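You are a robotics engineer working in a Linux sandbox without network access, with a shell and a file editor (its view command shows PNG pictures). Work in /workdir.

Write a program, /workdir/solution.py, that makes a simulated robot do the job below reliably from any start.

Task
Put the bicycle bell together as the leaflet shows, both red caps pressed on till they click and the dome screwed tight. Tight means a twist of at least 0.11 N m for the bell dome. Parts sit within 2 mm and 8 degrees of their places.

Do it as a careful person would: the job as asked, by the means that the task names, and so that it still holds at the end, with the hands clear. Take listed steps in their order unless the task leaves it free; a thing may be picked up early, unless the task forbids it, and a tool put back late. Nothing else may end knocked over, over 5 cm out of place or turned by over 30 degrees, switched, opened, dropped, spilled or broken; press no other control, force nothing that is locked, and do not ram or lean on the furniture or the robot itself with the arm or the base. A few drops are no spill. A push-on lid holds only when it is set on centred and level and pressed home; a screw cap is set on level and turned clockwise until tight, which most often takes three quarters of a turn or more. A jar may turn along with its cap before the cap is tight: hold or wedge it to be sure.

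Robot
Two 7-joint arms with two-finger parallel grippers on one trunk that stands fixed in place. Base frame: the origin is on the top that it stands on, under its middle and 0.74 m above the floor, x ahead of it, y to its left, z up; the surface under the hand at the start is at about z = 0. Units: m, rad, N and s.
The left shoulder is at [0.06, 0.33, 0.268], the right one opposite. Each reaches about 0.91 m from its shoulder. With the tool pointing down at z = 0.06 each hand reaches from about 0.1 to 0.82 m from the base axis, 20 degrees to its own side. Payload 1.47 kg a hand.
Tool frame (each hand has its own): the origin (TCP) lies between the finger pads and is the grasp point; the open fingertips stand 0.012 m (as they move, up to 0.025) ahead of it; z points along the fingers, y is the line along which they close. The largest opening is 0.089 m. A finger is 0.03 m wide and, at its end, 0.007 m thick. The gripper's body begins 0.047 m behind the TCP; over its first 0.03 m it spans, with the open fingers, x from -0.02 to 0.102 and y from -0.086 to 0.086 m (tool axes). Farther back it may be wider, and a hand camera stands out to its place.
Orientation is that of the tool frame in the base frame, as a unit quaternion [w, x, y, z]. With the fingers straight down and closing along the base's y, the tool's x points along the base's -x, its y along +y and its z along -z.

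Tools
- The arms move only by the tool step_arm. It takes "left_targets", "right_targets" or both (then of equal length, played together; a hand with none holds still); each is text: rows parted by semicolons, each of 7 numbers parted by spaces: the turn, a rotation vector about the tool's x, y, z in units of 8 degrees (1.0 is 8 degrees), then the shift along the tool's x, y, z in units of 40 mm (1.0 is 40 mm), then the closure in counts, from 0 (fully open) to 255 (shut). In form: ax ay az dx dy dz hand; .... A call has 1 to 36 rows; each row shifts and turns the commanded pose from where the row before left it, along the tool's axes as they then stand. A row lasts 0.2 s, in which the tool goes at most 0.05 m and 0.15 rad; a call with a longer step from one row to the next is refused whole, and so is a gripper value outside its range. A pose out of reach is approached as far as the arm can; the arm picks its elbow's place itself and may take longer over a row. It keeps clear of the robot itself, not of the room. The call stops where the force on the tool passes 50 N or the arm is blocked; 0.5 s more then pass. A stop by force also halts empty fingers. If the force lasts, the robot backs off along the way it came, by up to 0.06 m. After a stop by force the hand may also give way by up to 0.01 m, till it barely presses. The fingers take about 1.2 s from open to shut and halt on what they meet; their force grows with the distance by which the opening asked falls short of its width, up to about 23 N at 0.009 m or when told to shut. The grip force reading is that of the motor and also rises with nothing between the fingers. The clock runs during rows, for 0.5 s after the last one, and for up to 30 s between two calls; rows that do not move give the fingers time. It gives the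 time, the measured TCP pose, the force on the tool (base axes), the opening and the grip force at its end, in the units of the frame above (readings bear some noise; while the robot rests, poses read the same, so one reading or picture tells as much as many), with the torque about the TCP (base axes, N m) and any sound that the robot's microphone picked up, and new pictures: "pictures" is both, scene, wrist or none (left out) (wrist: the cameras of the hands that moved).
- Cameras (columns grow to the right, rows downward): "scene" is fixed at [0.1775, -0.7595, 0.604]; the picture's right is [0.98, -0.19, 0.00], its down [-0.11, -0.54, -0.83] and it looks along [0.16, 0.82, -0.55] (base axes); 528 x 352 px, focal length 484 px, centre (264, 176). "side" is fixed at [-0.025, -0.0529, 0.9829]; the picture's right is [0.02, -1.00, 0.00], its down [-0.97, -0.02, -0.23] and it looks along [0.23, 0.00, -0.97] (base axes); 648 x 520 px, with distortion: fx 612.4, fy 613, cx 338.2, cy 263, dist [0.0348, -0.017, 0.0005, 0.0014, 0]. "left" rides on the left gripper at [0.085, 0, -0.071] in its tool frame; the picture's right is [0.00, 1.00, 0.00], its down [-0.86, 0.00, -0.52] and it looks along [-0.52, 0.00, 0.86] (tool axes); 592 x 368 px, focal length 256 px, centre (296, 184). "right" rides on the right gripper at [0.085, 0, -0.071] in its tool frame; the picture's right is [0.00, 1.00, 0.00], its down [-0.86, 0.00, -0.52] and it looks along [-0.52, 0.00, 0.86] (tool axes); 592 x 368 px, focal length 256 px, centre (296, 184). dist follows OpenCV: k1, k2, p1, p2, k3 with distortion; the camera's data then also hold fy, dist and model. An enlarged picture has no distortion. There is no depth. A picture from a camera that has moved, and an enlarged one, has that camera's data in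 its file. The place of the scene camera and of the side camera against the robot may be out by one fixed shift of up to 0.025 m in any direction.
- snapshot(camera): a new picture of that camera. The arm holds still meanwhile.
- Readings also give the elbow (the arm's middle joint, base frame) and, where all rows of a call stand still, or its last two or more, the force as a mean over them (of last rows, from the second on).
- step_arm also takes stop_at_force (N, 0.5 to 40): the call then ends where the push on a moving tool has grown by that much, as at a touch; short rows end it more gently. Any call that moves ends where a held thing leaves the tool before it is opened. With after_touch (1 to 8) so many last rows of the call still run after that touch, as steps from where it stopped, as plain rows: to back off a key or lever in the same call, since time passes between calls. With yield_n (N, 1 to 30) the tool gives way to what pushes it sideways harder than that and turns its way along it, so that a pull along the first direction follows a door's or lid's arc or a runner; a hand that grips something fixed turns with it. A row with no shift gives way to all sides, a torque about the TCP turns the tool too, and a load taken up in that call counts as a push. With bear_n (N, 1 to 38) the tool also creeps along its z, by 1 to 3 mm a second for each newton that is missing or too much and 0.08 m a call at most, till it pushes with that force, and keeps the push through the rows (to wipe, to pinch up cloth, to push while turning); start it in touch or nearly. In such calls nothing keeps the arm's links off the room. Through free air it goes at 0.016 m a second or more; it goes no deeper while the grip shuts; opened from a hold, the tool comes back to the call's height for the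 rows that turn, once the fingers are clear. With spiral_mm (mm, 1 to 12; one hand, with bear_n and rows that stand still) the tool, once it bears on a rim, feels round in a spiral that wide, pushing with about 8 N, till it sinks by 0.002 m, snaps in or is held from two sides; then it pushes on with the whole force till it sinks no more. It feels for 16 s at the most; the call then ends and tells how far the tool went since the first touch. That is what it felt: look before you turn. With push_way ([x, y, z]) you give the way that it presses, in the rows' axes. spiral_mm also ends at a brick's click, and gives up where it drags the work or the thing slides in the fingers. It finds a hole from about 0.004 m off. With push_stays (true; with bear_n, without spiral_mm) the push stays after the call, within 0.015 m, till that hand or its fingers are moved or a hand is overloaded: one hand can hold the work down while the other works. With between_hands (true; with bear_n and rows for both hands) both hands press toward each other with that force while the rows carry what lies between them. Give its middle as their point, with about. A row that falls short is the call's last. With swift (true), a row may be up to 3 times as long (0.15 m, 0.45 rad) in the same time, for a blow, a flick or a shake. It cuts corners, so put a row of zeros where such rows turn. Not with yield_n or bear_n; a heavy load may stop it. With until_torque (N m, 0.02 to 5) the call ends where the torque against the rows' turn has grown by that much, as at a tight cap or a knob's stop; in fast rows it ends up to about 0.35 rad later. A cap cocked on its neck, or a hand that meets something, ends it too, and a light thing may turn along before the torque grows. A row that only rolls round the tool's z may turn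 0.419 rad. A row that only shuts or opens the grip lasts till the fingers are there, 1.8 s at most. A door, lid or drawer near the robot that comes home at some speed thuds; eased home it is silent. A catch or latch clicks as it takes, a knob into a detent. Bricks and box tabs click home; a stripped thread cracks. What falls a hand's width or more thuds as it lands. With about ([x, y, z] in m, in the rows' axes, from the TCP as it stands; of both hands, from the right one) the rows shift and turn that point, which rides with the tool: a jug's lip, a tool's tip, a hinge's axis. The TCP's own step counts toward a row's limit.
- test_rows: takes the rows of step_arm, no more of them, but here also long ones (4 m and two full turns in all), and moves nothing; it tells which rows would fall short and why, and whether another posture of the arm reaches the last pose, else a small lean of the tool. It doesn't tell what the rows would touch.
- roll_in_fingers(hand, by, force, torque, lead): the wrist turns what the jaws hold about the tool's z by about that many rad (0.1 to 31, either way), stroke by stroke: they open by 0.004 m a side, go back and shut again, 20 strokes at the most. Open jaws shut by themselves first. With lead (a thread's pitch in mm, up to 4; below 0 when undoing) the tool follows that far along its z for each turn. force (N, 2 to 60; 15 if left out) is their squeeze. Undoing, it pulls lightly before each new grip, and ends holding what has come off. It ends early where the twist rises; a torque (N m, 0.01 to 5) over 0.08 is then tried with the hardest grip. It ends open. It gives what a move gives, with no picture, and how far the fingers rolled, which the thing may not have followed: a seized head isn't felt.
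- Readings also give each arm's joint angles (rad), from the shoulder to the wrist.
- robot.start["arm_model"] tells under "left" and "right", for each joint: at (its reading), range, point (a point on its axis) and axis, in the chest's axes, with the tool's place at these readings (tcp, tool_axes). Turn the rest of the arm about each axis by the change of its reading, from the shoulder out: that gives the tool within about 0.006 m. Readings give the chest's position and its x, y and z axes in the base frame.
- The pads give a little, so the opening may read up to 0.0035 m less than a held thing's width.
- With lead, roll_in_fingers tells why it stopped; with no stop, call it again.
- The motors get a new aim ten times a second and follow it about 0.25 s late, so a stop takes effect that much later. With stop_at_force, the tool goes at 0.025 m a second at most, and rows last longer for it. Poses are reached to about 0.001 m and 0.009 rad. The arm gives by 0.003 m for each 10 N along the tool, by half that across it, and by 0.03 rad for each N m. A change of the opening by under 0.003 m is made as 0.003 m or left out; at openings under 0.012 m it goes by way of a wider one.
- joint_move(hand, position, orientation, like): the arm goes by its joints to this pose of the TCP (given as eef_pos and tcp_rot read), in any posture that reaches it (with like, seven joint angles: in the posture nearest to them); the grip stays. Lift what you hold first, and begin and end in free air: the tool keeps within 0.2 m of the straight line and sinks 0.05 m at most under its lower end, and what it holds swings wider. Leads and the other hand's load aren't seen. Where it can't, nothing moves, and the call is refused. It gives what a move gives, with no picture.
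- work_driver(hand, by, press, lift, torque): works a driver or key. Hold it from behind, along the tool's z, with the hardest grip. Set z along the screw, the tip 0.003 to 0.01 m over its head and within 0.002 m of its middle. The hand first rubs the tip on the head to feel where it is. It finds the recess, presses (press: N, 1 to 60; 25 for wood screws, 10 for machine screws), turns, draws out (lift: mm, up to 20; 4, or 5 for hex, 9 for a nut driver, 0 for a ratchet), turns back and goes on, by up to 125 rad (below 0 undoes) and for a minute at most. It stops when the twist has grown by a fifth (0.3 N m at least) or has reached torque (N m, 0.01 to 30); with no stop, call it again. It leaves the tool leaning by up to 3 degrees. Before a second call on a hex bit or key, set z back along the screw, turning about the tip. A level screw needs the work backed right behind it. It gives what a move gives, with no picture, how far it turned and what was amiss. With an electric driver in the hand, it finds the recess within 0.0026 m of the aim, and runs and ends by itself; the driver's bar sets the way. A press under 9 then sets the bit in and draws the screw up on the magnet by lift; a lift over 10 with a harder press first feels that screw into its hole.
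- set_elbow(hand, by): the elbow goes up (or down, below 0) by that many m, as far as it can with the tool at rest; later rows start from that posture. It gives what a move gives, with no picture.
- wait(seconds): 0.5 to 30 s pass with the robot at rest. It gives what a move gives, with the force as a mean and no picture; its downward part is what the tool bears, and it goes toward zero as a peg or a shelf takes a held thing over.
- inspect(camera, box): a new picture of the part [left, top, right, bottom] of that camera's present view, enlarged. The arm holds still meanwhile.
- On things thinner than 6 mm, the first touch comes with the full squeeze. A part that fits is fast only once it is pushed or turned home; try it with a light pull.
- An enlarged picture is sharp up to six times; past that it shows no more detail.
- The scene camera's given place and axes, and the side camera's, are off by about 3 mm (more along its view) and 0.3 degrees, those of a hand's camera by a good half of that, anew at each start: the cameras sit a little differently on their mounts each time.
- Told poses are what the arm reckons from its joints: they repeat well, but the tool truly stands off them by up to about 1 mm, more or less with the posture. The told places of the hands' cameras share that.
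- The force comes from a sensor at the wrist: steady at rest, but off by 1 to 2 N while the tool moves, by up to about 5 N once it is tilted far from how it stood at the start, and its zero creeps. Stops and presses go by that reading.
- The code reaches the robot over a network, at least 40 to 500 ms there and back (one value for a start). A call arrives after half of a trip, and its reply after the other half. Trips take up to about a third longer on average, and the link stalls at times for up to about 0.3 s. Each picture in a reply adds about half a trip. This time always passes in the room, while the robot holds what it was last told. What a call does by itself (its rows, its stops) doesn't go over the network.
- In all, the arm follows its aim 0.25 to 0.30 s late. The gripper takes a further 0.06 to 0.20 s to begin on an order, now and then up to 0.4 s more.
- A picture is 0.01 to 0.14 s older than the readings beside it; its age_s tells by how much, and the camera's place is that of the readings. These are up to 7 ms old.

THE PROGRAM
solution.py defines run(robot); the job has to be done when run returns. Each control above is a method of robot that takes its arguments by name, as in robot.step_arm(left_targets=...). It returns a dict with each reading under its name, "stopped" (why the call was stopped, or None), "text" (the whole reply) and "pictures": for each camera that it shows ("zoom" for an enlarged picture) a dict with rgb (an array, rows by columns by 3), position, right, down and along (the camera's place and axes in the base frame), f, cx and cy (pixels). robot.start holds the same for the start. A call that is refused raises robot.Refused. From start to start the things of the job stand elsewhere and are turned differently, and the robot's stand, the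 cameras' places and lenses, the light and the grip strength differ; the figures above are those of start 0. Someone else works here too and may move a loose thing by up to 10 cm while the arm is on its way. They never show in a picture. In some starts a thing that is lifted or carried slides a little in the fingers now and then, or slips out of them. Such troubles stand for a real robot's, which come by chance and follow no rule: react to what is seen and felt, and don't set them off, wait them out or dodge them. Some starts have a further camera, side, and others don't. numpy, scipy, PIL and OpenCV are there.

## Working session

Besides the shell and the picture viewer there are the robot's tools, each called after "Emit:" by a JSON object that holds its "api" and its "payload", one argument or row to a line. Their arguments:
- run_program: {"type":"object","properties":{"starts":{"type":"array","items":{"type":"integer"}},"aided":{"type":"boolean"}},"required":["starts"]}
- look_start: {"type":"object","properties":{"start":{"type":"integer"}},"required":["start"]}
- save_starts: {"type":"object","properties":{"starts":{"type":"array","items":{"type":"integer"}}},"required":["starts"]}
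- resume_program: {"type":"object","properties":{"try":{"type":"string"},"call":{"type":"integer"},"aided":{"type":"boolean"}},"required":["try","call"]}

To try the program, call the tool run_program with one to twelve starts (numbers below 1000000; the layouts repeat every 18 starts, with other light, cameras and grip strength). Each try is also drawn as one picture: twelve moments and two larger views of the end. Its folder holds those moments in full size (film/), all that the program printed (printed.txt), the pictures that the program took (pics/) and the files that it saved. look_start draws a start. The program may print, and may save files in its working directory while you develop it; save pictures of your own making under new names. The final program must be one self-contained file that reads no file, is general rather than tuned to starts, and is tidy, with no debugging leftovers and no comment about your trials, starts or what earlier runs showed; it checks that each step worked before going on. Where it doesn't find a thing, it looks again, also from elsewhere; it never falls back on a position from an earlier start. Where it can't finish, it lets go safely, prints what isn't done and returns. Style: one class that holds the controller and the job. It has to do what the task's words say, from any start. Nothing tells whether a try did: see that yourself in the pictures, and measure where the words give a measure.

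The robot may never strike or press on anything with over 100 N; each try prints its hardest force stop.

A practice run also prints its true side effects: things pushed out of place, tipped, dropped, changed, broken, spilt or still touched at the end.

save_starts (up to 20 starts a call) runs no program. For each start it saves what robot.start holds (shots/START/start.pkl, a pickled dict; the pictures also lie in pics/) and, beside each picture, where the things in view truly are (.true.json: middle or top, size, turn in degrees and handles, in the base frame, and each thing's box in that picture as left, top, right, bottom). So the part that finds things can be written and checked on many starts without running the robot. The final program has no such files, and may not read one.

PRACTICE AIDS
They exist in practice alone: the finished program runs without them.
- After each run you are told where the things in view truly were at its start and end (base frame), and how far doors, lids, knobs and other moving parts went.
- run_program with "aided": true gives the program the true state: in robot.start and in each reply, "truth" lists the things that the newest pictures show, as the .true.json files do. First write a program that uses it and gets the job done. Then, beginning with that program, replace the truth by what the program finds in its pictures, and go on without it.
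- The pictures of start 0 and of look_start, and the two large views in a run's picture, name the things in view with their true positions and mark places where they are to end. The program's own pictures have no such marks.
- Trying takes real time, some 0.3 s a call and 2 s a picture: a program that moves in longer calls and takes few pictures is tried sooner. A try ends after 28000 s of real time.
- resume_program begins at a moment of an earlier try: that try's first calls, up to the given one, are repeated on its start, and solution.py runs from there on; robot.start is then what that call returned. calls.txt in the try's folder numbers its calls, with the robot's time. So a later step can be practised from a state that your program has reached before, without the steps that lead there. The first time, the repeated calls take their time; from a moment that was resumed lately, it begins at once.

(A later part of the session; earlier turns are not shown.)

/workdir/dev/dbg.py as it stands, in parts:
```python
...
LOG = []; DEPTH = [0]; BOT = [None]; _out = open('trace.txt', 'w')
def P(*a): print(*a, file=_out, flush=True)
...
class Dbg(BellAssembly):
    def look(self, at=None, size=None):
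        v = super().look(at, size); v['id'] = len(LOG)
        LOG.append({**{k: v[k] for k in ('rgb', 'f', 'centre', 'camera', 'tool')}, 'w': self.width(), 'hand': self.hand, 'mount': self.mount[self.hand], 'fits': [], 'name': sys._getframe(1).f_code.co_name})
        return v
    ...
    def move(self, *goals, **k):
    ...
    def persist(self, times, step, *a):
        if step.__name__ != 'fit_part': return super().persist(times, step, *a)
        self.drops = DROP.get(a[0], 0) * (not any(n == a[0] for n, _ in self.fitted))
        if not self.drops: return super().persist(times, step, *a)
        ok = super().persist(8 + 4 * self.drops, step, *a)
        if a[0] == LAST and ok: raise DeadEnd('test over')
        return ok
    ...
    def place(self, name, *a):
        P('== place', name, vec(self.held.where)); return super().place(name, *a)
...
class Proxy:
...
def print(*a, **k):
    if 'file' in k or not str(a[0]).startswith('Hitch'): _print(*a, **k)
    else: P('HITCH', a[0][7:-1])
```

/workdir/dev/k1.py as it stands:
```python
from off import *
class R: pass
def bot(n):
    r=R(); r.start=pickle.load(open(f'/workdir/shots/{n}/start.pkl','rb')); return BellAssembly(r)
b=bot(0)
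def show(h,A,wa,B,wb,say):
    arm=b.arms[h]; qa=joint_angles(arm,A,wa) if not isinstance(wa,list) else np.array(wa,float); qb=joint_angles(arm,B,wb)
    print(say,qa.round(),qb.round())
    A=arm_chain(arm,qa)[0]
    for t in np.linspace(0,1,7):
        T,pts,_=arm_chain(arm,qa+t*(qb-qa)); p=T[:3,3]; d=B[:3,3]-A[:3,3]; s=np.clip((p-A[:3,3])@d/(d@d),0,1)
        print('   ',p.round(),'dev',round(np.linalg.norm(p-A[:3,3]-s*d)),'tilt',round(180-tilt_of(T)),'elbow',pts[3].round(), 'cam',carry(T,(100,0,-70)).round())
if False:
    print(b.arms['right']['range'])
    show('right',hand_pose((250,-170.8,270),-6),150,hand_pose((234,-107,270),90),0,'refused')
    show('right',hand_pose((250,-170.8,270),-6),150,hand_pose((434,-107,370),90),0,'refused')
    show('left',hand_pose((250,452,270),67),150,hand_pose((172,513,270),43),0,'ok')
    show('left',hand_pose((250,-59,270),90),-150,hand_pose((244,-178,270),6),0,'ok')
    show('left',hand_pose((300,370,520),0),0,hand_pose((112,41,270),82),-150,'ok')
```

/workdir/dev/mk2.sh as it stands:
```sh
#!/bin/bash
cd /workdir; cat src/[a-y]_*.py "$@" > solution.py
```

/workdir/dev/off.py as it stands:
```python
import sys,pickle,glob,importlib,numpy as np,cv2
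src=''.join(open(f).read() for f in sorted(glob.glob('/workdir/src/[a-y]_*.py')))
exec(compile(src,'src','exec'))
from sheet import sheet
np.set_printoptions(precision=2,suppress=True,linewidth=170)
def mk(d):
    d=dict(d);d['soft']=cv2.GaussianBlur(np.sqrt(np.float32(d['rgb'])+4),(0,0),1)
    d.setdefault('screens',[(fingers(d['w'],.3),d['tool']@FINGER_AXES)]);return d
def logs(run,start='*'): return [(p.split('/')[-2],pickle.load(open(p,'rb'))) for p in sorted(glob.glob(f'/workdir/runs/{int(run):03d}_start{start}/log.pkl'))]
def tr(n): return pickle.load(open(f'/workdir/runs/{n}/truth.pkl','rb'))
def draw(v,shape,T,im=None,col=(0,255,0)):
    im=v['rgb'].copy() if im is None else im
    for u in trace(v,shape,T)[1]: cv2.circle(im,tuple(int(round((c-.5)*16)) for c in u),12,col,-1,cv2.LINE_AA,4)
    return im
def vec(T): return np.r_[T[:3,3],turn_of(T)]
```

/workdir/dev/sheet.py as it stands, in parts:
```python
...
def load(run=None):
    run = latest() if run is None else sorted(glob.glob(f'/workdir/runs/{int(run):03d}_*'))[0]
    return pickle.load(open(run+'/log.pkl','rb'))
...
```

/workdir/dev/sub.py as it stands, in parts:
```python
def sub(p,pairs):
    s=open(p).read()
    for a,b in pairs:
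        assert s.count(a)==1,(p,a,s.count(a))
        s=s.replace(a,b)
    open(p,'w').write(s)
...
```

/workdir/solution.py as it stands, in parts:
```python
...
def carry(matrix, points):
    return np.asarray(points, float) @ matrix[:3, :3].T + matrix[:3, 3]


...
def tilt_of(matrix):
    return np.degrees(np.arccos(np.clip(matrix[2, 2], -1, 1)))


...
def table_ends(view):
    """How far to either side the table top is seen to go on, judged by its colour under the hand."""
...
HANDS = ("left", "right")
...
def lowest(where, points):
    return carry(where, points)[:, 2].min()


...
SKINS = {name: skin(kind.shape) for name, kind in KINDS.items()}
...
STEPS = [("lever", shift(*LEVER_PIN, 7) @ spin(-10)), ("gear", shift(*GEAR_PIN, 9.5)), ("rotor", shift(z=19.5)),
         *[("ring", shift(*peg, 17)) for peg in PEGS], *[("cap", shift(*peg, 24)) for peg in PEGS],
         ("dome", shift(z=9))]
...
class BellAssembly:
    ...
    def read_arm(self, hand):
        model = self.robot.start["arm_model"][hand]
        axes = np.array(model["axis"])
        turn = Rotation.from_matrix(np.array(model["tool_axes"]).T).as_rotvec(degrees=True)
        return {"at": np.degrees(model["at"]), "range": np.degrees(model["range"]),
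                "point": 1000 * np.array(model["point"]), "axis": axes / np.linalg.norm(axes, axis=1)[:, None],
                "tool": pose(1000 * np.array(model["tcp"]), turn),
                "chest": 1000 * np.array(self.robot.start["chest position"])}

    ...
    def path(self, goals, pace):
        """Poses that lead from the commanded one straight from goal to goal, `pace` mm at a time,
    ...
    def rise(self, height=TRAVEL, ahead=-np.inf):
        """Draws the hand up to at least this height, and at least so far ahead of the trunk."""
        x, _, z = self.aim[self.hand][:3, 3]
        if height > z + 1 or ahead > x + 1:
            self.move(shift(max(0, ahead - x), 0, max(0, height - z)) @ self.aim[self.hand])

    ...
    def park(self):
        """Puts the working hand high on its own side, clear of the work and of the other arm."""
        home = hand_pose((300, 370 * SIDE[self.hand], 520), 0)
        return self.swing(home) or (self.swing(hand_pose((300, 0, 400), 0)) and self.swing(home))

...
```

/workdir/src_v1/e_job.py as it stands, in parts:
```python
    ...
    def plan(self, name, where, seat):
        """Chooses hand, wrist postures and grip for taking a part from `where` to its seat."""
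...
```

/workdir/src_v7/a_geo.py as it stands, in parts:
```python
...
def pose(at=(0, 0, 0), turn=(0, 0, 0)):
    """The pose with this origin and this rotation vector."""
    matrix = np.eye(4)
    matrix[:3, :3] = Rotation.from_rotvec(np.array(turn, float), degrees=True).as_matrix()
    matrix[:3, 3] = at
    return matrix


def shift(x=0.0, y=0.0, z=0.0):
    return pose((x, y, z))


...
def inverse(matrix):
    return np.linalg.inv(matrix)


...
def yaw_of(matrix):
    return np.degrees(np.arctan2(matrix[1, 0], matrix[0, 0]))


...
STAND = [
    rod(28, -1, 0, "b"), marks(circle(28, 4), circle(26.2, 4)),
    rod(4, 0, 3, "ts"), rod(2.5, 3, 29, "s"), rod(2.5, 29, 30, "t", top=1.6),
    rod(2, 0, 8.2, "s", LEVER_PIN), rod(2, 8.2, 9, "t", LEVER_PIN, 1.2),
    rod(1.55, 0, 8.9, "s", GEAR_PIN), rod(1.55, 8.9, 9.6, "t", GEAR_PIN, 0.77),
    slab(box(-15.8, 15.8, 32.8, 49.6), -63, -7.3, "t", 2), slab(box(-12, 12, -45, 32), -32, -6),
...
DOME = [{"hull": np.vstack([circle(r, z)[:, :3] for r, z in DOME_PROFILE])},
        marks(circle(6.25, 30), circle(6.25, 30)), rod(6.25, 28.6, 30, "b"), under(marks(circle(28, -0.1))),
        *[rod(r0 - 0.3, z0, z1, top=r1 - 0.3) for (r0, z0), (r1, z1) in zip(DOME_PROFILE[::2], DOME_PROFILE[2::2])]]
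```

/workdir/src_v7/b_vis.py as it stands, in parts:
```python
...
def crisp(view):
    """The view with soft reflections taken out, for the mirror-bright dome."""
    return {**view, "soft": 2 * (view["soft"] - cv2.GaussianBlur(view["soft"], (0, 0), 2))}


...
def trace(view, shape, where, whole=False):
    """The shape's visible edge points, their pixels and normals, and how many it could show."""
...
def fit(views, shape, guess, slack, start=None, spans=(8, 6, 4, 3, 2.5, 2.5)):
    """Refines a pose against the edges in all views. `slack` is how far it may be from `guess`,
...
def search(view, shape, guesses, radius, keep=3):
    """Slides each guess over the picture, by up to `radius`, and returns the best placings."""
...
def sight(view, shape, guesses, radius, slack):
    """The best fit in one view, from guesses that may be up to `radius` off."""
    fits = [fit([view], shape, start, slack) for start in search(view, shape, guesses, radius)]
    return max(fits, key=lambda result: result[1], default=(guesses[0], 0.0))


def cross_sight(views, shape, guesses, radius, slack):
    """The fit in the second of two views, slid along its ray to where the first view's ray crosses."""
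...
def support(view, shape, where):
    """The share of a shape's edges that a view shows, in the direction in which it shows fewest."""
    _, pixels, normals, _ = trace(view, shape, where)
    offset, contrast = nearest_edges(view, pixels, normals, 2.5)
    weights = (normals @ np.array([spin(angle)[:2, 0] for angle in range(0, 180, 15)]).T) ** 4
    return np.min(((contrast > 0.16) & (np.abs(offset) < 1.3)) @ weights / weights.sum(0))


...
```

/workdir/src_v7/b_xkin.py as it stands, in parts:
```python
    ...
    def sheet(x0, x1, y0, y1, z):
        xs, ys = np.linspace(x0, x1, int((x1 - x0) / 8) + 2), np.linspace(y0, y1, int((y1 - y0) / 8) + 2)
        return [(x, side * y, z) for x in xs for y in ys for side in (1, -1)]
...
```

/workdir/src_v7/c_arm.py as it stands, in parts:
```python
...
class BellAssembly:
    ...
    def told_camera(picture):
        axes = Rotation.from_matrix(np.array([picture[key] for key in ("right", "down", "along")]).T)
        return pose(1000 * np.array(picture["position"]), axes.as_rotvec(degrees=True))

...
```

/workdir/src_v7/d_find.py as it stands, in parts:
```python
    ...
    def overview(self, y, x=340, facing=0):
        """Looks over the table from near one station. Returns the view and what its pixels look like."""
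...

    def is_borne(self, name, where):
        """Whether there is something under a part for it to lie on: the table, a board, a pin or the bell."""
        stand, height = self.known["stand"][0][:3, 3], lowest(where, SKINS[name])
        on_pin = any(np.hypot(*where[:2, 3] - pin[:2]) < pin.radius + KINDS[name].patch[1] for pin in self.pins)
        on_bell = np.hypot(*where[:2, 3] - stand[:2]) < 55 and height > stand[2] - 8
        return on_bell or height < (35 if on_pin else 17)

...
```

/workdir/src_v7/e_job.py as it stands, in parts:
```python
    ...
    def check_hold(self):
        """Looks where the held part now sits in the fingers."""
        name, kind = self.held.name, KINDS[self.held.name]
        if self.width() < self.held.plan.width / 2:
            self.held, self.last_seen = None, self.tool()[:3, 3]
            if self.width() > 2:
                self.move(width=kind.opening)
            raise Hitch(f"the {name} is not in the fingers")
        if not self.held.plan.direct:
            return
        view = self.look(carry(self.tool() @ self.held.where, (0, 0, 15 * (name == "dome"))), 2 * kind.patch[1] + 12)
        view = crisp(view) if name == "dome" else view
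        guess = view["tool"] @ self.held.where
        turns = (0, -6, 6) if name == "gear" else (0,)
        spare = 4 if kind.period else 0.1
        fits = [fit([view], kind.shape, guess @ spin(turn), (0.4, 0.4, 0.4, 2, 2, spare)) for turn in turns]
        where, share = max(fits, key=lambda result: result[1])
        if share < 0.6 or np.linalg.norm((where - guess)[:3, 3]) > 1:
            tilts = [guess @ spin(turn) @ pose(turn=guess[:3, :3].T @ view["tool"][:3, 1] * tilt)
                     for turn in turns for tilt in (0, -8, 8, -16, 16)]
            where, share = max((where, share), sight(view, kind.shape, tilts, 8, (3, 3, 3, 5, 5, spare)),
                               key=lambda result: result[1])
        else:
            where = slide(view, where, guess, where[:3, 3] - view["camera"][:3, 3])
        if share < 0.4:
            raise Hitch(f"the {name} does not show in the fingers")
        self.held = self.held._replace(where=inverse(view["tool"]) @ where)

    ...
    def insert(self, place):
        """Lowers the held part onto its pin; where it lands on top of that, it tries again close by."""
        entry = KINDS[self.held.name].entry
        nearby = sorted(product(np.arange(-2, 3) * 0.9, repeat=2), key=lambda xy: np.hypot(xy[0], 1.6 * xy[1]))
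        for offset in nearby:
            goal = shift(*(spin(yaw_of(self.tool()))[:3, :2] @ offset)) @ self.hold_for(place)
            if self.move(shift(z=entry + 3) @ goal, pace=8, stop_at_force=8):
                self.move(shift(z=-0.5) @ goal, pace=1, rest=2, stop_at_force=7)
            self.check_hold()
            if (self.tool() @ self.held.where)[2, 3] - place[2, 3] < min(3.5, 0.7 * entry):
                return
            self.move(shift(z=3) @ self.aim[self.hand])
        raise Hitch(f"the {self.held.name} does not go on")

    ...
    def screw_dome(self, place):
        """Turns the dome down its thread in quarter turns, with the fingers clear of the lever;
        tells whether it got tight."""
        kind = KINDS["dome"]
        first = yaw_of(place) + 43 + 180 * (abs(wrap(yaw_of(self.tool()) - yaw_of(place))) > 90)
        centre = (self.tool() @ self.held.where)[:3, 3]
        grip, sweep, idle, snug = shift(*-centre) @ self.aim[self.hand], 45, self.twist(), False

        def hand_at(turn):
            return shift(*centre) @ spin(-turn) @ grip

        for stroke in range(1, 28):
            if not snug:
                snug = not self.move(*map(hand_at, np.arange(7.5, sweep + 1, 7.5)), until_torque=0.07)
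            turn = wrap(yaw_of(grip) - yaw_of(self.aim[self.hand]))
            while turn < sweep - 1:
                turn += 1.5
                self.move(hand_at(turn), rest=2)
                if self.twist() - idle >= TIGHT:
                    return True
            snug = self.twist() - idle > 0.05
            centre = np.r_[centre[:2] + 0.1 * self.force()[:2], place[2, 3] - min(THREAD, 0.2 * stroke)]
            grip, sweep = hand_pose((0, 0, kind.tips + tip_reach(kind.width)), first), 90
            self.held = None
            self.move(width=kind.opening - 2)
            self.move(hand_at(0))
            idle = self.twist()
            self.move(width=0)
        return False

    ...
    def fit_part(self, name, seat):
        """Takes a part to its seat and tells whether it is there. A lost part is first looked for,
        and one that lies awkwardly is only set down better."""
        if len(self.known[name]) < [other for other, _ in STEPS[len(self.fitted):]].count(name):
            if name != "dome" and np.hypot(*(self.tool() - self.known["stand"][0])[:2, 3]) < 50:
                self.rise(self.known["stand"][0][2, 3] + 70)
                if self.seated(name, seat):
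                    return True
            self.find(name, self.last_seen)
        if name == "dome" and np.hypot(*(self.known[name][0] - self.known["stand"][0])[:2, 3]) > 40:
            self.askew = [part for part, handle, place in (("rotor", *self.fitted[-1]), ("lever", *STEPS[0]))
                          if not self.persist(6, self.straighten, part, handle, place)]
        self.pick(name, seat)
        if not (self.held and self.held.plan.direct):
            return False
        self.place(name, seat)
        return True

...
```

```bash
cd /workdir/dev; cat > s19.py <<'E'
from k1 import *
import json
L=logs(39,700)[0][1]
mount=[d['mount'] for d in L if d['hand']=='right'][-1]
d=L[-1]
b=bot(16)
told=b.told_mount['right']
def view(n,w=57):
    j=json.load(open(f'/workdir/runs/038_start700/pics/{n}_zoom.json')); rgb=cv2.imread(f'/workdir/runs/038_start700/pics/{n}_zoom.png')[...,::-1].copy()
    tool=b.told_camera(j)@inverse(told)
    return mk(dict(rgb=rgb,f=j['f'],centre=np.array([j['cx'],j['cy']]),camera=tool@mount,tool=tool,w=w))
ims=[]
for n in (356,358):
    v=view(n,68); print(n,v['tool'][:3,3],yaw_of(v['tool']))
T,q=cross_sight([crisp(view(356,68)),crisp(view(358,68))],DOME,[shift(329,2,0)],8,(5,5,2,4,4,.1)); print(vec(T),q)
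H=shift(z=24.5)@pose(turn=(180,0,0))
for n in (365,374,378,382,386):
    v=crisp(view(n)); g=v['tool']@H
    tilts=[g@pose(turn=g[:3,:3].T@v['tool'][:3,1]*t) for t in (0,-8,8,-16,16)]
    T,q=sight(v,DOME,tilts,8,(3,3,3,5,5,.1)); T2,q2=fit([v],DOME,g,(.4,.4,.4,2,2,.1))
    print(n,'tool',v['tool'][:3,3],round(yaw_of(v['tool'])),'dome',T[:3,3],'inhand',vec(inverse(g)@T),round(q,2),'| tight',vec(inverse(g)@T2),round(q2,2))
    ims.append(draw(v,DOME,T))
vs=[view(371),view(373)]
for v in vs: v['screens'].append((DOME,v['tool']@H))
print(cross_sight(vs,STAND,[shift(235,-60,72)],5,(3,3,3,.1,.1,1)))
v=view(402,68); print(v['tool'][:3,3],yaw_of(v['tool']))
sheet(ims,None,3,scale=0.8)
E
python3 s19.py; cat ../runs/038_start700/pics/378_zoom.json
```

```text
356 [298.82 -60.43 144.88] 63.11420391215852
358 [331.49   1.8   60.22] 63.11869003537509
[329.3    1.64  -1.06  -0.92   0.23  -0.  ] 0.8541666666666666
365 tool [329.36   1.88  43.18] 63 dome [329.02   1.08  19.08] inhand [-0.93 -0.01  0.41 -0.24  5.56  0.02] 0.82 | tight [-0.39 -0.    0.33 -0.34  2.18 -0.  ] 0.85
374 tool [234.82 -60.7  150.42] 15 dome [237.99 -59.8  120.58] inhand [ 2.05  0.03 -5.45 -0.75  0.04  0.  ] 0.78 | tight [ 0.74  0.05 -1.37 -0.38 -2.23 -0.01] 0.26
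378 tool [230.75 -60.65 114.15] 15 dome [235.86 -59.57  85.58] inhand [ 3.79  0.07 -4.29 -0.59 -0.22 -0.  ] 0.78 | tight [ 0.3  -0.04 -1.29 -0.45 -1.01 -0.  ] 0.26
382 tool [230.04 -60.87 114.11] 15 dome [238.47 -59.08  86.67] inhand [ 7.24  0.07 -3.33 -0.56 -5.78 -0.04] 0.74 | tight [ 0.64 -0.21 -1.37 -0.89 -2.05 -0.  ] 0.25
386 tool [232.86 -59.83 111.39] 15 dome [232.83 -59.86  83.47] inhand [-1.66  0.21 -3.37  1.92 11.93 -0.27] 0.93 | tight [ 0.65  0.09 -1.43  0.17 -3.41 -0.  ] 0.53
(array([[  1.  ,  -0.  ,   0.  , 234.43],
       [  0.  ,   1.  ,   0.  , -60.34],
       [ -0.  ,  -0.  ,   1.  ,  70.87],
       [  0.  ,   0.  ,   0.  ,   1.  ]]), np.float64(0.7636986301369864))
[237.29 -58.43 149.38] 36.97847963848242
{"position": [0.309, -0.038, 0.1892], "right": [0.2589, -0.9659, 0.0092], "down": [-0.8514, -0.2238, 0.4744], "along": [-0.4561, -0.1307, -0.8803], "f": 507.1, "cx": 291.1, "cy": 53.4, "age_s": 0.025}
```

View /workdir/v/a.png

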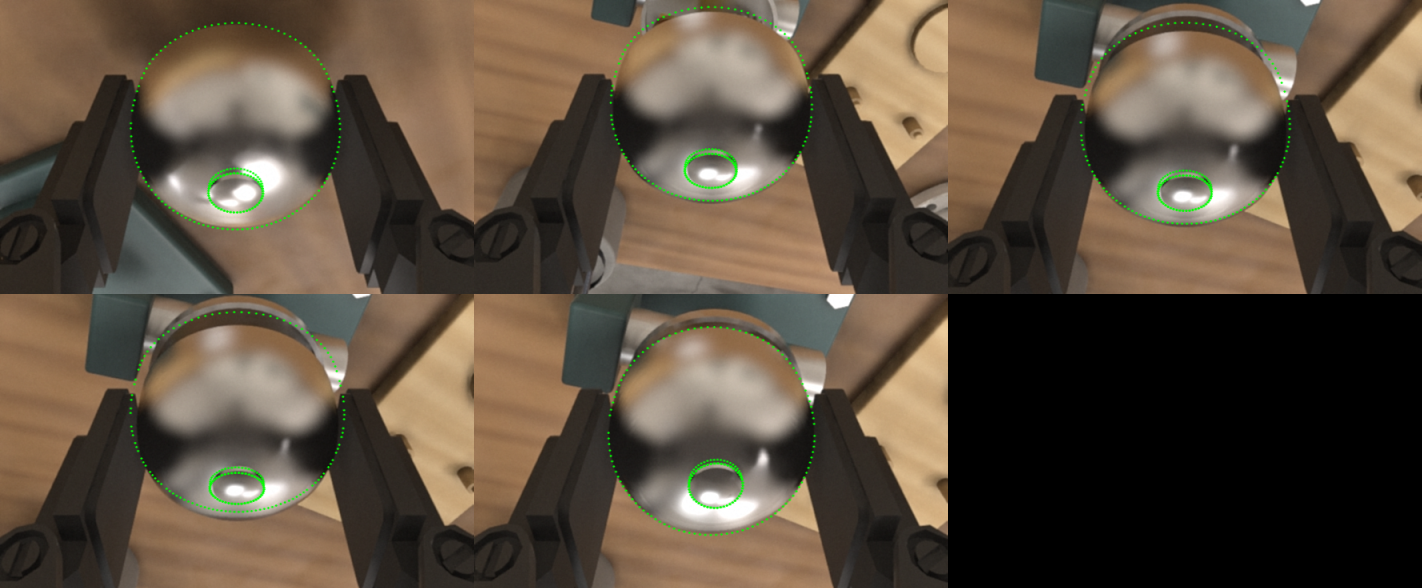

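```bash
cd /workdir; sed -n 88,163p src/b_vis.py; python3 - <<'E'
import glob,re,collections
c=collections.Counter()
for f in sorted(glob.glob('/workdir/runs/0[23]*/trace.txt')):
    t=open(f).read()
    for seg in t.split('== place dome')[1:]:
        seg=seg.split('== ')[0]
        if 'SEATED dome 1' in seg:
            ws=[float(x) for x in re.findall(r' w ([\d.]+)',seg.split('SEATED')[0])]
            c[sum(a<60 and b>60 for a,b in zip(ws,ws[1:]))]+=1
print(sorted(c.items()))
E
```

```text
def search(view, shape, guesses, radius, keep=3):
    """Slides each guess over the picture, by up to `radius`, and returns the best placings."""
    small = cv2.resize(view["soft"], None, fx=0.5, fy=0.5, interpolation=cv2.INTER_AREA)
    gx, gy = (cv2.Sobel(small, cv2.CV_32F, *order) / 8 for order in ((1, 0), (0, 1)))
    power = (gx * gx + gy * gy).sum(2) + 0.06
    field = np.dstack([(gx * gx - gy * gy).sum(2) / power, 2 * (gx * gy).sum(2) / power])
    field = cv2.GaussianBlur(field, (0, 0), 0.8)
    found = []
    for guess in guesses:
        points, pixels, normals, _ = trace(view, shape, guess, whole=True)
        if len(points) < 10:
            continue
        depth = carry(inverse(view["camera"]), points)[:, 2].mean()
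        reach = int(radius * view["f"] / depth / 2) + 1
        size = 2 * reach + 1
        padded = np.pad(field, ((size, size), (size, size), (0, 0)))
        score = np.zeros((size, size), np.float32)
        for (u, v), (nx, ny) in zip((pixels // 2).astype(int) + reach + 1, normals):
            if 0 <= u <= padded.shape[1] - size and 0 <= v <= padded.shape[0] - size:
                score += padded[v:v + size, u:u + size] @ np.float32([nx * nx - ny * ny, 2 * nx * ny])
        v, u = np.unravel_index(score.argmax(), score.shape)
        move = view["camera"][:3, :3] @ [u - reach, v - reach, 0] * 2 * depth / view["f"]
        found.append((score.max() / len(points) ** 0.7, shift(*move) @ guess))
    return [where for _, where in sorted(found, key=lambda entry: -entry[0])[:keep]]


def sight(view, shape, guesses, radius, slack):
    """The best fit in one view, from guesses that may be up to `radius` off."""
    fits = [fit([view], shape, start, slack) for start in search(view, shape, guesses, radius)]
    return max(fits, key=lambda result: result[1], default=(guesses[0], 0.0))


def cross_sight(views, shape, guesses, radius, slack):
    """The fit in the second of two views, slid along its ray to where the first view's ray crosses."""
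    (first, first_share), (where, share) = (sight(view, shape, guesses, radius, slack) for view in views)
    rays = np.array([fitted[:3, 3] - view["camera"][:3, 3] for fitted, view in zip((first, where), views)])
    rays /= np.linalg.norm(rays, axis=1)[:, None]
    gap = (first - where)[:3, 3]
    slides = np.linalg.solve(rays @ rays.T + 0.003 * np.eye(2), rays @ gap)
    if first_share < 0.5 or np.linalg.norm(gap - slides @ rays) > 1.5:
        return where, min(share, first_share, 0.4)
    return shift(*slides[1] * rays[1]) @ where, share


def support(view, shape, where):
    """The share of a shape's edges that a view shows, in the direction in which it shows fewest."""
    _, pixels, normals, _ = trace(view, shape, where)
    offset, contrast = nearest_edges(view, pixels, normals, 2.5)
    weights = (normals @ np.array([spin(angle)[:2, 0] for angle in range(0, 180, 15)]).T) ** 4
    return np.min(((contrast > 0.16) & (np.abs(offset) < 1.3)) @ weights / weights.sum(0))


def can_rest(where, points):
    """Whether a thing with these points could lie so on a level top: no small tilt lowers its middle."""
    points = points - (points.min(0) + points.max(0)) / 2
    lying = shift(*-where[:3, 3]) @ where
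    tilted = [pose(turn=14 * spin(angle)[:3, 0]) @ lying for angle in range(0, 360, 45)]
    return all(lowest(other, points) < lowest(lying, points) + 0.3 for other in tilted)


def fullest(views, shape, starts, slack, least):
    """The distinct good fits from these starts, first those that explain most of the views and can rest."""
    def merit(result):
        where, share = result
        shown = sum(len(trace(view, shape, where)[0]) for view in views)
        return share ** 3 * shown * (1 + can_rest(where, skin(shape)))

    fits = [fit(views, shape, start, slack, spans=(12, 9, 6, 4, 3, 2.5, 2.5)) for start in starts]
    distinct = []
    for where, share in sorted(fits, key=merit, reverse=True):
        if (share > least and all(np.abs(where - other)[:3, :3].max() > 0.2 for other in distinct)
                and min(support(view, shape, where) for view in views) > 0.35):
            distinct.append(where)
    return distinct


[(17, 5)]
```

```bash
cd /workdir/dev; python3 - <<'E'
import glob,re,collections
c=collections.Counter()
for f in sorted(glob.glob('/workdir/runs/0[23]*/trace.txt')):
    t=open(f).read()
    for seg in t.split('== place dome')[1:]:
        seg=seg.split('== ')[0].split('swing l [300')[0]
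        ws=[float(x) for x in re.findall(r' w ([\d.]+)',seg)]
        c[sum(a<60 and b>60 for a,b in zip(ws,ws[1:]))]+=1
print(sorted(c.items()))
E
cat > s20.py <<'E'
exec(open('s19.py').read().split('ims=[]')[0])
import time
H=shift(z=24.5)@pose(turn=(180,0,0)); ims=[]
for n in (365,374,378,382,386):
    v=crisp(view(n)); g=v['tool']@H; t=time.time()
    starts=[v['tool']@shift(x,0,z)@H@shift(z=10)@pose(turn=(0,a,0))@shift(z=-10) for x in (-3,0,3) for z in (-3,0,3,6,9) for a in (-10,0,10)]
    fits=sorted([fit([v],DOME,s,(3,3,3,5,5,.1)) for s in starts],key=lambda r:-r[1])
    print(n,'%.1fs'%(time.time()-t))
    seen=[]
    for T,q in fits:
        d=vec(inverse(g)@T)
        if all(np.abs(d-o).max()>1.5 for o in seen) and len(seen)<4: seen.append(d); print('    ',d,round(q,2),round(support(v,DOME,T),2))
    ims.append(draw(v,DOME,fits[0][0]))
sheet(ims,None,3,scale=0.8)
E
python3 s20.py
```

```text
[(0, 1), (1, 2), (16, 1), (17, 33), (26, 2)]
365 0.6s
     [-0.54  0.02  0.73 -0.22  3.24  0.02] 0.87 0.83
     [-1.16  0.01  0.3  -0.18  5.7   0.02] 0.83 0.8
     [-0.08  0.05  0.54  0.25  1.11 -0.  ] 0.82 0.78
     [ 0.   -0.    0.78  0.4  -1.57 -0.  ] 0.63 0.56
374 0.6s
     [-0.49 -0.02 -7.31  0.03  0.45 -0.  ] 0.91 0.89
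     [-1.12  0.19 -6.57  0.43  4.85 -0.03] 0.88 0.78
     [-0.35  0.11 -6.29  0.2   1.95 -0.02] 0.79 0.78
     [ 0.15 -0.01 -8.23 -0.08 -4.02 -0.01] 0.79 0.75
378 0.6s
     [-2.07 -0.02 -8.33  0.05  0.84 -0.  ] 0.9 0.82
     [-0.08  0.13 -6.06  0.28  3.91 -0.02] 0.9 0.85
     [ 0.17  0.08 -5.86  0.01  0.41  0.  ] 0.87 0.84
     [-2.62 -0.09 -7.83 -0.04  4.63  0.  ] 0.84 0.86
382 0.6s
     [-2.09 -0.03 -8.34  0.05  0.86 -0.  ] 0.89 0.83
     [ 0.02  0.16 -5.99  0.32  3.89 -0.03] 0.89 0.87
     [-0.24  0.01 -6.18 -0.5   1.59 -0.  ] 0.85 0.75
     [ 1.73 -0.01 -4.78 -0.18 -0.05 -0.  ] 0.79 0.77
386 0.6s
     [-1.24  0.2  -3.22  1.81  9.67 -0.16] 0.93 0.89
     [-2.5  -0.13 -4.94  1.01  7.33  0.  ] 0.8 0.77
     [-0.11 -0.2  -5.01  0.83  3.89  0.  ] 0.75 0.69
     [-3.24 -0.09 -7.06  0.33  9.29 -0.03] 0.67 0.59
```

```bash
cd /workdir; python3 - <<'E'
import glob,re,collections,numpy as np
Z={'lever':7,'gear':9.5,'rotor':19.5,'ring':17,'cap':24,'dome':9}
c=collections.defaultdict(list)
for f in sorted(glob.glob('/workdir/runs/0[23]*/trace.txt')):
    if int(f.split('/')[-2][:3])<27: continue
    t=open(f).read()
    for seg in t.split('== place ')[1:]:
        name=seg.split()[0]; seg=seg.split('== ')[0]
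        m=re.search(r'cross_sight stand .*? at \[([^\]]+)\]',seg)
        if not m: continue
        sz=float(m.group(1).split()[2]); rest=seg[m.end():]
        fs=re.findall(r' fit %s v\[(\d+)\] at \[([^\]]+)\] yaw \S+ tilt (\S+) q (\S+)'%name,rest)
        byv=collections.OrderedDict()
        for v,p,tl,q in fs:
            if v not in byv or float(q)>byv[v][2]: byv[v]=(round(float(p.split()[2])-sz-Z[name],1),float(tl),float(q))
        c[name].append(list(byv.values()))
for n,v in c.items():
    first=[x[0] for x in v if len(x)==1]
    print(n,len(v),'single try: height',np.percentile([x[0] for x in first],[0,5,50,95,100]),'tilt',np.percentile([x[1] for x in first],[50,95,100]))
    for x in v:
        if len(x)>1: print('     ',x[:6])
E
```

```text
lever 52 single try: height [-1.2  -0.53  0.1   1.2   3.  ] tilt [0.3  0.74 1.8 ]
      [(6.5, 3.8, 0.53), (5.8, 5.5, 0.37), (7.8, 3.5, 0.76), (7.8, 0.7, 0.71), (7.9, 0.4, 0.76), (7.5, 2.1, 0.68)]
      [(6.8, 0.4, 0.77), (-0.6, 0.0, 0.77)]
      [(7.2, 0.7, 0.8), (-0.7, 1.0, 0.85)]
      [(7.0, 1.7, 0.8), (-0.1, 0.0, 0.75)]
      [(7.6, 0.8, 0.86), (6.9, 0.3, 0.86), (8.1, 0.9, 0.82), (8.6, 0.2, 0.81), (7.6, 0.5, 0.82), (8.0, 0.3, 0.78)]
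      [(7.1, 1.2, 0.82), (0.2, 0.6, 0.81)]
      [(8.8, 1.0, 0.78), (8.7, 0.6, 0.87), (0.9, 0.6, 0.82)]
      [(7.7, 1.4, 0.81), (7.2, 0.8, 0.82), (8.1, 0.5, 0.79), (7.9, 0.2, 0.82), (7.8, 0.2, 0.78), (7.2, 0.3, 0.83)]
      [(5.2, 3.5, 0.49), (10.9, 2.5, 0.51), (7.3, 1.7, 0.77), (7.2, 1.9, 0.73), (7.2, 1.2, 0.71), (7.0, 0.9, 0.7)]
      [(7.4, 0.4, 0.81), (-0.5, 0.6, 0.83)]
      [(8.1, 1.5, 0.77), (6.9, 0.5, 0.78), (8.4, 0.5, 0.77), (8.1, 0.3, 0.81), (8.5, 0.4, 0.79), (7.5, 0.8, 0.79)]
      [(8.4, 0.8, 0.79), (9.3, 0.6, 0.75), (0.5, 0.9, 0.83)]
      [(7.7, 0.6, 0.86), (0.8, 0.3, 0.87)]
gear 39 single try: height [-0.3  -0.08  0.5   1.74  2.6 ] tilt [0.3  0.78 1.1 ]
      [(8.2, 0.7, 0.71), (0.5, 0.2, 0.66)]
      [(8.3, 0.4, 0.73), (0.2, 0.4, 0.68)]
      [(7.9, 0.5, 0.64), (-0.2, 0.1, 0.64)]
      [(8.4, 0.4, 0.64), (8.1, 0.3, 0.64), (9.1, 0.6, 0.68), (9.7, 0.2, 0.7), (0.6, 0.6, 0.62)]
      [(7.8, 0.6, 0.7), (0.9, 0.7, 0.66)]
      [(8.7, 0.4, 0.6), (8.1, 0.2, 0.6), (2.7, 0.6, 0.71)]
      [(10.1, 0.2, 0.77), (10.4, 0.3, 0.77), (9.4, 0.4, 0.71), (9.9, 0.3, 0.75), (10.4, 0.4, 0.77), (10.6, 0.2, 0.81)]
      [(10.1, 0.4, 0.77), (10.8, 0.4, 0.76), (9.8, 0.4, 0.76), (10.0, 0.2, 0.76), (11.0, 0.6, 0.77), (10.8, 0.4, 0.78)]
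      [(8.6, 0.6, 0.65), (0.8, 0.6, 0.65)]
      [(7.9, 0.4, 0.66), (0.0, 0.4, 0.74)]
      [(7.7, 0.3, 0.8), (0.7, 0.3, 0.74)]
      [(7.8, 0.6, 0.69), (-0.2, 0.6, 0.66)]
      [(9.5, 0.2, 0.79), (9.6, 0.3, 0.76), (9.1, 0.2, 0.77), (0.7, 0.4, 0.75)]
      [(8.5, 0.3, 0.73), (0.4, 0.4, 0.74)]
rotor 34 single try: height [-0.7  -0.7  -0.05  0.8   1.1 ] tilt [0.3  1.15 1.3 ]
      [(20.5, 0.3, 0.82), (20.7, 1.0, 0.84), (-0.1, 0.3, 0.82)]
      [(20.8, 0.4, 0.84), (0.2, 0.3, 0.75)]
      [(20.0, 0.1, 0.86), (0.2, 0.3, 0.81)]
      [(25.9, 0.1, 0.84), (-0.0, 0.1, 0.82)]
      [(20.2, 0.2, 0.81), (1.0, 0.3, 0.79)]
      [(19.7, 0.3, 0.81), (-0.4, 0.1, 0.79)]
      [(20.6, 0.1, 0.82), (0.0, 1.6, 0.77)]
      [(26.4, 0.2, 0.84), (0.4, 0.2, 0.8)]
      [(24.6, 0.2, 0.7), (-0.2, 0.7, 0.71)]
      [(19.9, 0.6, 0.79), (25.6, 0.2, 0.77), (26.1, 0.1, 0.78), (26.4, 0.3, 0.77), (24.9, 0.1, 0.77), (26.4, 0.1, 0.77)]
      [(20.6, 0.2, 0.84), (25.5, 0.1, 0.82), (26.2, 0.1, 0.83), (26.7, 0.0, 0.84), (0.3, 0.2, 0.79)]
      [(20.8, 0.1, 0.85), (1.0, 0.3, 0.76)]
      [(19.5, 0.5, 0.83), (-0.6, 0.2, 0.77)]
      [(25.3, 0.2, 0.85), (-0.2, 0.3, 0.8)]
      [(20.2, 0.2, 0.83), (-0.5, 0.3, 0.79)]
      [(20.3, 0.4, 0.86), (0.2, 0.4, 0.78)]
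      [(25.6, 0.4, 0.83), (0.6, 0.2, 0.82)]
      [(25.2, 0.1, 0.8), (0.5, 0.4, 0.77)]
ring 52 single try: height [-1.7  -0.95 -0.2   0.75  1.9 ] tilt [0.2 0.5 0.8]
      [(-0.7, 1.9, 0.56), (6.7, 2.1, 0.41)]
cap 48 single try: height [-0.1  0.   0.7  1.1  1.2] tilt [0.4  0.87 0.9 ]
dome 22 single try: height [-0.9   -0.49   0.7    1.495  1.5  ] tilt [0.65  1.495 1.7  ]
```

```bash
cd /workdir; python3 - <<'E'
import glob,re,collections
for f in sorted(glob.glob('/workdir/runs/0[23]*/trace.txt')):
    t=open(f).read()
    for seg in t.split('== place dome')[1:]:
        seg=seg.split('== ')[0].split('swing l [300')[0]
        n=0; w0=57; out=[]
        for l in seg.split('\n'):
            m=re.search(r' w ([\d.]+)',l)
            if m:
                w=float(m.group(1)); n+= w0<60 and w>60; w0=w
                if 'FAIL' in l and 'torque' in l: out.append(n+1)
        print(f.split('/')[-2][:3],n,out,end=' | ')
E
```

```text
020 26 [17, 18, 19, 20, 21, 22, 23, 24, 25, 26] | 020 26 [1, 17, 18, 19, 20, 21, 22, 23, 24, 25, 26] | 022 17 [16] | 022 0 [] | 022 16 [16] | 025 17 [17] | 025 17 [17] | 026 17 [17] | 026 17 [17] | 026 17 [17] | 026 17 [17] | 026 17 [17] | 026 17 [17] | 026 17 [17] | 026 17 [17] | 027 17 [17] | 027 17 [17] | 027 17 [17] | 027 17 [17] | 027 17 [17] | 027 17 [17] | 029 17 [17] | 029 17 [17] | 030 17 [17] | 030 17 [17] | 030 17 [17] | 030 17 [17] | 030 17 [17] | 030 17 [17] | 030 17 [17] | 033 17 [17] | 033 1 [] | 033 1 [] | 033 17 [17] | 037 17 [17] | 037 17 [17] | 037 17 [17] | 037 17 [17] | 039 17 [17] | 
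```

```bash
cd /workdir; cat > /tmp/ed.py <<'E'
import sys; sys.path.insert(0,'/workdir/dev')
from sub import sub
sub('/workdir/src/d_find.py',[
('''        stand, height = self.known["stand"][0][:3, 3], lowest(where, SKINS[name])
''','''        stand, heights = self.known["stand"][0][:3, 3], carry(where, SKINS[name])[:, 2]
'''),
('''        on_bell = np.hypot(*where[:2, 3] - stand[:2]) < 55 and height > stand[2] - 8
        return on_bell or height < (35 if on_pin else 17)''',
'''        high_enough = heights.max() > stand[2] + 28 if name == "dome" else heights.min() > stand[2] - 8
        return (self.is_over_bell(where) and high_enough) or heights.min() < (35 if on_pin else 17)'''),
('''    def is_borne(self''','''    def is_over_bell(self, where):
        return np.hypot(*(where - self.known["stand"][0])[:2, 3]) < 50

    def is_borne(self'''),
])
sub('/workdir/src/e_job.py',[
('''            where, share = max((where, share), sight(view, kind.shape, tilts, 8, (3, 3, 3, 5, 5, spare)),
                               key=lambda result: result[1])
''','''            starts = search(view, kind.shape, tilts, 8) + [shift(z=-sag) @ tilt for tilt in tilts for sag in (3, 6, 9)]
            fits += [fit([view], kind.shape, start, (3, 3, 3, 5, 5, spare)) for start in starts]
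            where, share = max(fits, key=lambda result: result[1] - 0.03 * np.hypot(*(result[0] - guess)[:2, 3]))
'''),
('''            if (self.tool() @ self.held.where)[2, 3] - place[2, 3] < min(3.5, 0.7 * entry):
                return
''','''            where = self.tool() @ self.held.where
            if where[2, 3] - place[2, 3] < min(3.5, 0.7 * entry) and tilt_of(where) < 7:
                return
'''),
('''        tells whether it got tight."""
''','''        tells whether it got tight. One that binds within two turns sits cocked, and is turned back."""
'''),
('''until_torque=0.07)
''','''until_torque=0.07)
            if snug and stroke < 9:
                self.move(hand_at(0))
                return False
'''),
('''        and one that lies awkwardly is only set down better."""
''','''        and one that lies awkwardly is only set down better, as is a dome that lies loose on the bell."""
'''),
('''            if name != "dome" and np.hypot(*(self.tool() - self.known["stand"][0])[:2, 3]) < 50:
''','''            if name != "dome" and self.is_over_bell(self.tool()):
'''),
('''        if name == "dome" and np.hypot(*(self.known[name][0] - self.known["stand"][0])[:2, 3]) > 40:
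''','''        in_the_way = name == "dome" and self.is_over_bell(self.known[name][0])
        if name == "dome" and not in_the_way:
'''),
('''        if not (self.held and self.held.plan.direct):
''','''        if in_the_way or not (self.held and self.held.plan.direct):
'''),
])
E
python3 /tmp/ed.py; cat > dev/res_dome.py <<'E'

def run(robot):
    global RNG
    RNG = np.random.default_rng(1)
    b = Dbg(Proxy(robot)); b.drops = 0
    try:
        for b.hand in ("right", "left"):
            b.rise(400); b.park(); b.table += table_ends(b.look())
        b.known['stand'] = [shift(234.6, -59.7, 71.4)]
        b.fitted = list(STEPS[:-1]); b.last_seen = np.array([235., -60, 100])
        b.overview(200); b.overview(-180)
        P('RESULT', b.persist(8, b.fit_part, *STEPS[-1]), b.askew); b.park()
    except Exception:
        P(traceback.format_exc()); print(traceback.format_exc().splitlines()[-1])
    pickle.dump(LOG, open('log.pkl', 'wb'))
E
dev/mk2.sh dev/dbg.py dev/res_dome.py; python3 -m py_compile solution.py; awk 'length>120' src/*.py
```

```text
(no output)
```

Emit:
{"api": "resume_program", "payload": {
  "try": "runs/038_start700",
  "call": 362
}}

```text
start 700: the program crashed; ended at 598 s after 0 calls; force stops 0; side effects: none; picture: runs/040_start700/film.png
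truly, at the start (base frame, m): thumb lever middle [0.327, 0.109, 0.027], turned -95.0 degrees; white gear middle [0.266, 0.116, 0.025], turned -95.0 degrees; yellow striker rotor middle [0.218, 0.12, 0.029], turned -95.0 degrees; brass striker ring middle [0.176, -0.172, 0.024], turned -104.0 degrees; brass striker ring middle [0.163, -0.222, 0.024], turned -104.0 degrees; red peg cap middle [0.131, -0.16, 0.024], turned -104.0 degrees; red peg cap middle [0.119, -0.211, 0.024], turned -104.0 degrees; bell dome middle [0.329, 0.002, 0.015], turned -153.0 degrees; bell leaflet middle [0.53, -0.029, 0.133], turned -93.0 degrees; rusty sprocket middle [0.293, -0.372, 0.026], turned -90.0 degrees; black sprocket middle [0.217, -0.336, 0.026], turned -90.0 degrees; red knurled ring middle [0.293, -0.452, 0.026], turned -90.0 degrees; gold sprocket middle [0.217, -0.412, 0.026], turned -90.0 degrees; sprocket board middle [0.255, -0.412, 0.014], turned -90.0 degrees; dome board middle [0.185, -0.201, 0.013], turned -104.0 degrees; new silver sprocket middle [0.217, -0.488, 0.026], turned -90.0 degrees
truly, at the end (base frame, m): thumb lever middle [0.213, -0.064, 0.079], turned -90.0 degrees; white gear middle [0.235, -0.074, 0.077], turned -145.0 degrees; yellow striker rotor middle [0.235, -0.06, 0.084], turned -78.0 degrees; brass striker ring middle [0.231, -0.045, 0.087], turned 73.0 degrees; brass striker ring middle [0.239, -0.075, 0.087], turned -69.0 degrees; red peg cap middle [0.232, -0.045, 0.093], turned 105.0 degrees; red peg cap middle [0.238, -0.075, 0.092], turned -63.0 degrees; bell dome middle [0.251, -0.056, 0.088], turned 16.0 degrees
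Traceback (most recent call last):
  File "solution.py", line 1735, in run
    b = Dbg(Proxy(robot)); b.drops = 0
  File "solution.py", line 633, in __init__
    self.told_mount = {hand: inverse(self.tool(hand)) @ self.told_camera(robot.start["pictures"][hand])
                                                                         ~~~~~~~~~~~~~~~~~~~~~~~^^^^^^
KeyError: 'left'
```

```bash
cd /workdir; python3 - <<'E'
s=open('/workdir/dev/res_dome.py').read()
s=s.replace("    b = Dbg(Proxy(robot))","""    robot.start['pictures'] = {h: robot.snapshot(camera=h)['pictures'][h] for h in HANDS}
    if 'arm_model' not in robot.start: robot.start['arm_model'] = ARM
    b = Dbg(Proxy(robot))""")
import pickle,json,numpy as np
st=pickle.load(open('/workdir/shots/16/start.pkl','rb'))
s="\nARM = "+repr(json.loads(json.dumps(st['arm_model'],default=lambda a:np.asarray(a).tolist())))+"\n"+s
open('/workdir/dev/res_dome.py','w').write(s)
E
dev/mk2.sh dev/dbg.py dev/res_dome.py; python3 -m py_compile solution.py
```

```text
(no output)
```

Emit:
{"api": "resume_program", "payload": {
  "try": "runs/038_start700",
  "call": 362
}}

```text
start 700: the program ran to its end; ended at 1255 s after 277 calls; force stops 0; side effects: none; picture: runs/041_start700/film.png
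truly, at the start (base frame, m): thumb lever middle [0.327, 0.109, 0.027], turned -95.0 degrees; white gear middle [0.266, 0.116, 0.025], turned -95.0 degrees; yellow striker rotor middle [0.218, 0.12, 0.029], turned -95.0 degrees; brass striker ring middle [0.176, -0.172, 0.024], turned -104.0 degrees; brass striker ring middle [0.163, -0.222, 0.024], turned -104.0 degrees; red peg cap middle [0.131, -0.16, 0.024], turned -104.0 degrees; red peg cap middle [0.119, -0.211, 0.024], turned -104.0 degrees; bell dome middle [0.329, 0.002, 0.015], turned -153.0 degrees; bell leaflet middle [0.53, -0.029, 0.133], turned -93.0 degrees; rusty sprocket middle [0.293, -0.372, 0.026], turned -90.0 degrees; black sprocket middle [0.217, -0.336, 0.026], turned -90.0 degrees; red knurled ring middle [0.293, -0.452, 0.026], turned -90.0 degrees; gold sprocket middle [0.217, -0.412, 0.026], turned -90.0 degrees; sprocket board middle [0.255, -0.412, 0.014], turned -90.0 degrees; dome board middle [0.185, -0.201, 0.013], turned -104.0 degrees; new silver sprocket middle [0.217, -0.488, 0.026], turned -90.0 degrees
truly, at the end (base frame, m): thumb lever middle [0.213, -0.064, 0.079], turned -90.0 degrees; white gear middle [0.235, -0.074, 0.077], turned -145.0 degrees; yellow striker rotor middle [0.235, -0.06, 0.084], turned -90.0 degrees; brass striker ring middle [0.234, -0.044, 0.087], turned 61.0 degrees; brass striker ring middle [0.236, -0.075, 0.087], turned -81.0 degrees; red peg cap middle [0.235, -0.044, 0.093], turned 93.0 degrees; red peg cap middle [0.235, -0.075, 0.093], turned -75.0 degrees; bell dome middle [0.235, -0.06, 0.094], turned -5.0 degrees
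```

```bash
cd /workdir; dev/mk2.sh dev/tail.py; python3 -m py_compile solution.py; tail -5 solution.py; grep -E "EXAMINE|HITCH|== |RESULT|RELEASE|SEATED|TURN|leant|plans|relays" runs/041_start700/trace.txt | sed -E 's/ +/ /g' | cut -c1-190; grep -c FAIL runs/041_start700/trace.txt; grep FAIL runs/041_start700/trace.txt | sed -E 's/ +/ /g' | cut -c1-200
```

```text
        print(f"Not done: {', '.join(undone)}." if undone else "The bell is put together.")


def run(robot):
    BellAssembly(robot).run()
 EXAMINE dome [216. -8. 20.] v7-9 none
 EXAMINE dome [268. -12. 20.] v10-10 none
 EXAMINE dome [253. -54. 96.] v11-12 [245.29 -58.38 80.32] yaw 103 tilt 152 low 49.5
 EXAMINE dome [ 216. -344. 20.] v13-13 none
 EXAMINE dome [ 276. -122. 20.] v14-14 none
 EXAMINE dome [ 264. -102. 20.] v16-16 none
 EXAMINE dome [ 218. -569. 20.] v17-17 none
 EXAMINE dome [250. -56. 96.] v18-19 none
 EXAMINE dome [ 116. -342. 20.] v20-20 none
 EXAMINE dome [ 214. -495. 20.] v21-21 none
 EXAMINE dome [ 236. -107. 20.] v23-23 none
 EXAMINE dome [434. -7. 20.] v24-24 none
 EXAMINE dome [238. -58. 96.] v25-26 [242.23 -58.62 75.57] yaw -0 tilt 40 low 56.9
== pick dome
 plans 130 1.3s [(7.9, 'r', 0, 0, -30), (8.7, 'r', 0, 336, -30), (9.1, 'r', 0, 0, -15)]
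HITCH the right camera does not show its fingers
 EXAMINE dome [216. -10. 20.] v34-34 none
 EXAMINE dome [268. -7. 20.] v35-35 none
 EXAMINE dome [253. -53. 96.] v36-37 [241.48 -59.21 75.94] yaw -1 tilt 43 low 56.1
== pick dome
 plans 109 1.2s [(7.4, 'r', 0, 0, -30), (8.9, 'r', 0, 0, -30), (10.1, 'r', 0, 24, -30)]
HITCH the right camera does not show its fingers
 EXAMINE dome [216. -9. 20.] v45-45 none
 EXAMINE dome [268. -9. 20.] v46-46 none
 EXAMINE dome [253. -55. 96.] v47-48 [241.63 -59.29 75.95] yaw -1 tilt 43 low 56.2
== pick dome
 plans 109 1.4s [(7.4, 'r', 0, 0, -30), (8.9, 'r', 0, 0, -30), (9.2, 'r', 0, 336, -30)]
== SETDOWN dome w 57
RELEASE dome [309. 225. 4.] lean 20 tilt 7 fall 0
 EXAMINE dome [310. 227. 20.] v59-60 [309.85 225.59 -0.16] yaw 0 tilt 1 low -0.6
TURN rotor 10.685084774206505
TURN rotor -0.17377705384629846
TURN lever -0.4156672977606404
== pick dome
 plans 403 4.6s [(0.4, 'r', 0, 48, 0), (0.5, 'r', 0, 72, 0), (0.5, 'r', 0, 24, 0)]
 relays 2304 18.7s [(32.8, 'l', 0, 57, 'lean', 0), (32.8, 'l', 0, 57, 'lean', 0)]
== place dome [ -0.31 -0.05 25.08 178.24 23.36 2.91]
SEATED dome 1.0
RESULT True []
2
1071 move r [233.9 -61.1 107.9] 15 err [ 0.4 -0.8 -2.1] F [ 0.5 -0.2 -0.9] Tz 0.03 w 56.4 [ 58 -18 -1 157 -1 41 42] FAIL stopped in row 28 (right hand): touch
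1235 move r [235.4 -60.3 101.1] -47 err [-0.4 -0.5 0.2] F [-0.5 -0.2 -0.3] Tz -0.07 w 56.4 [ 57 -16 0 157 0 39 38] FAIL stopped in row 5 (right hand): the torque grew by the amount asked; the commande
```

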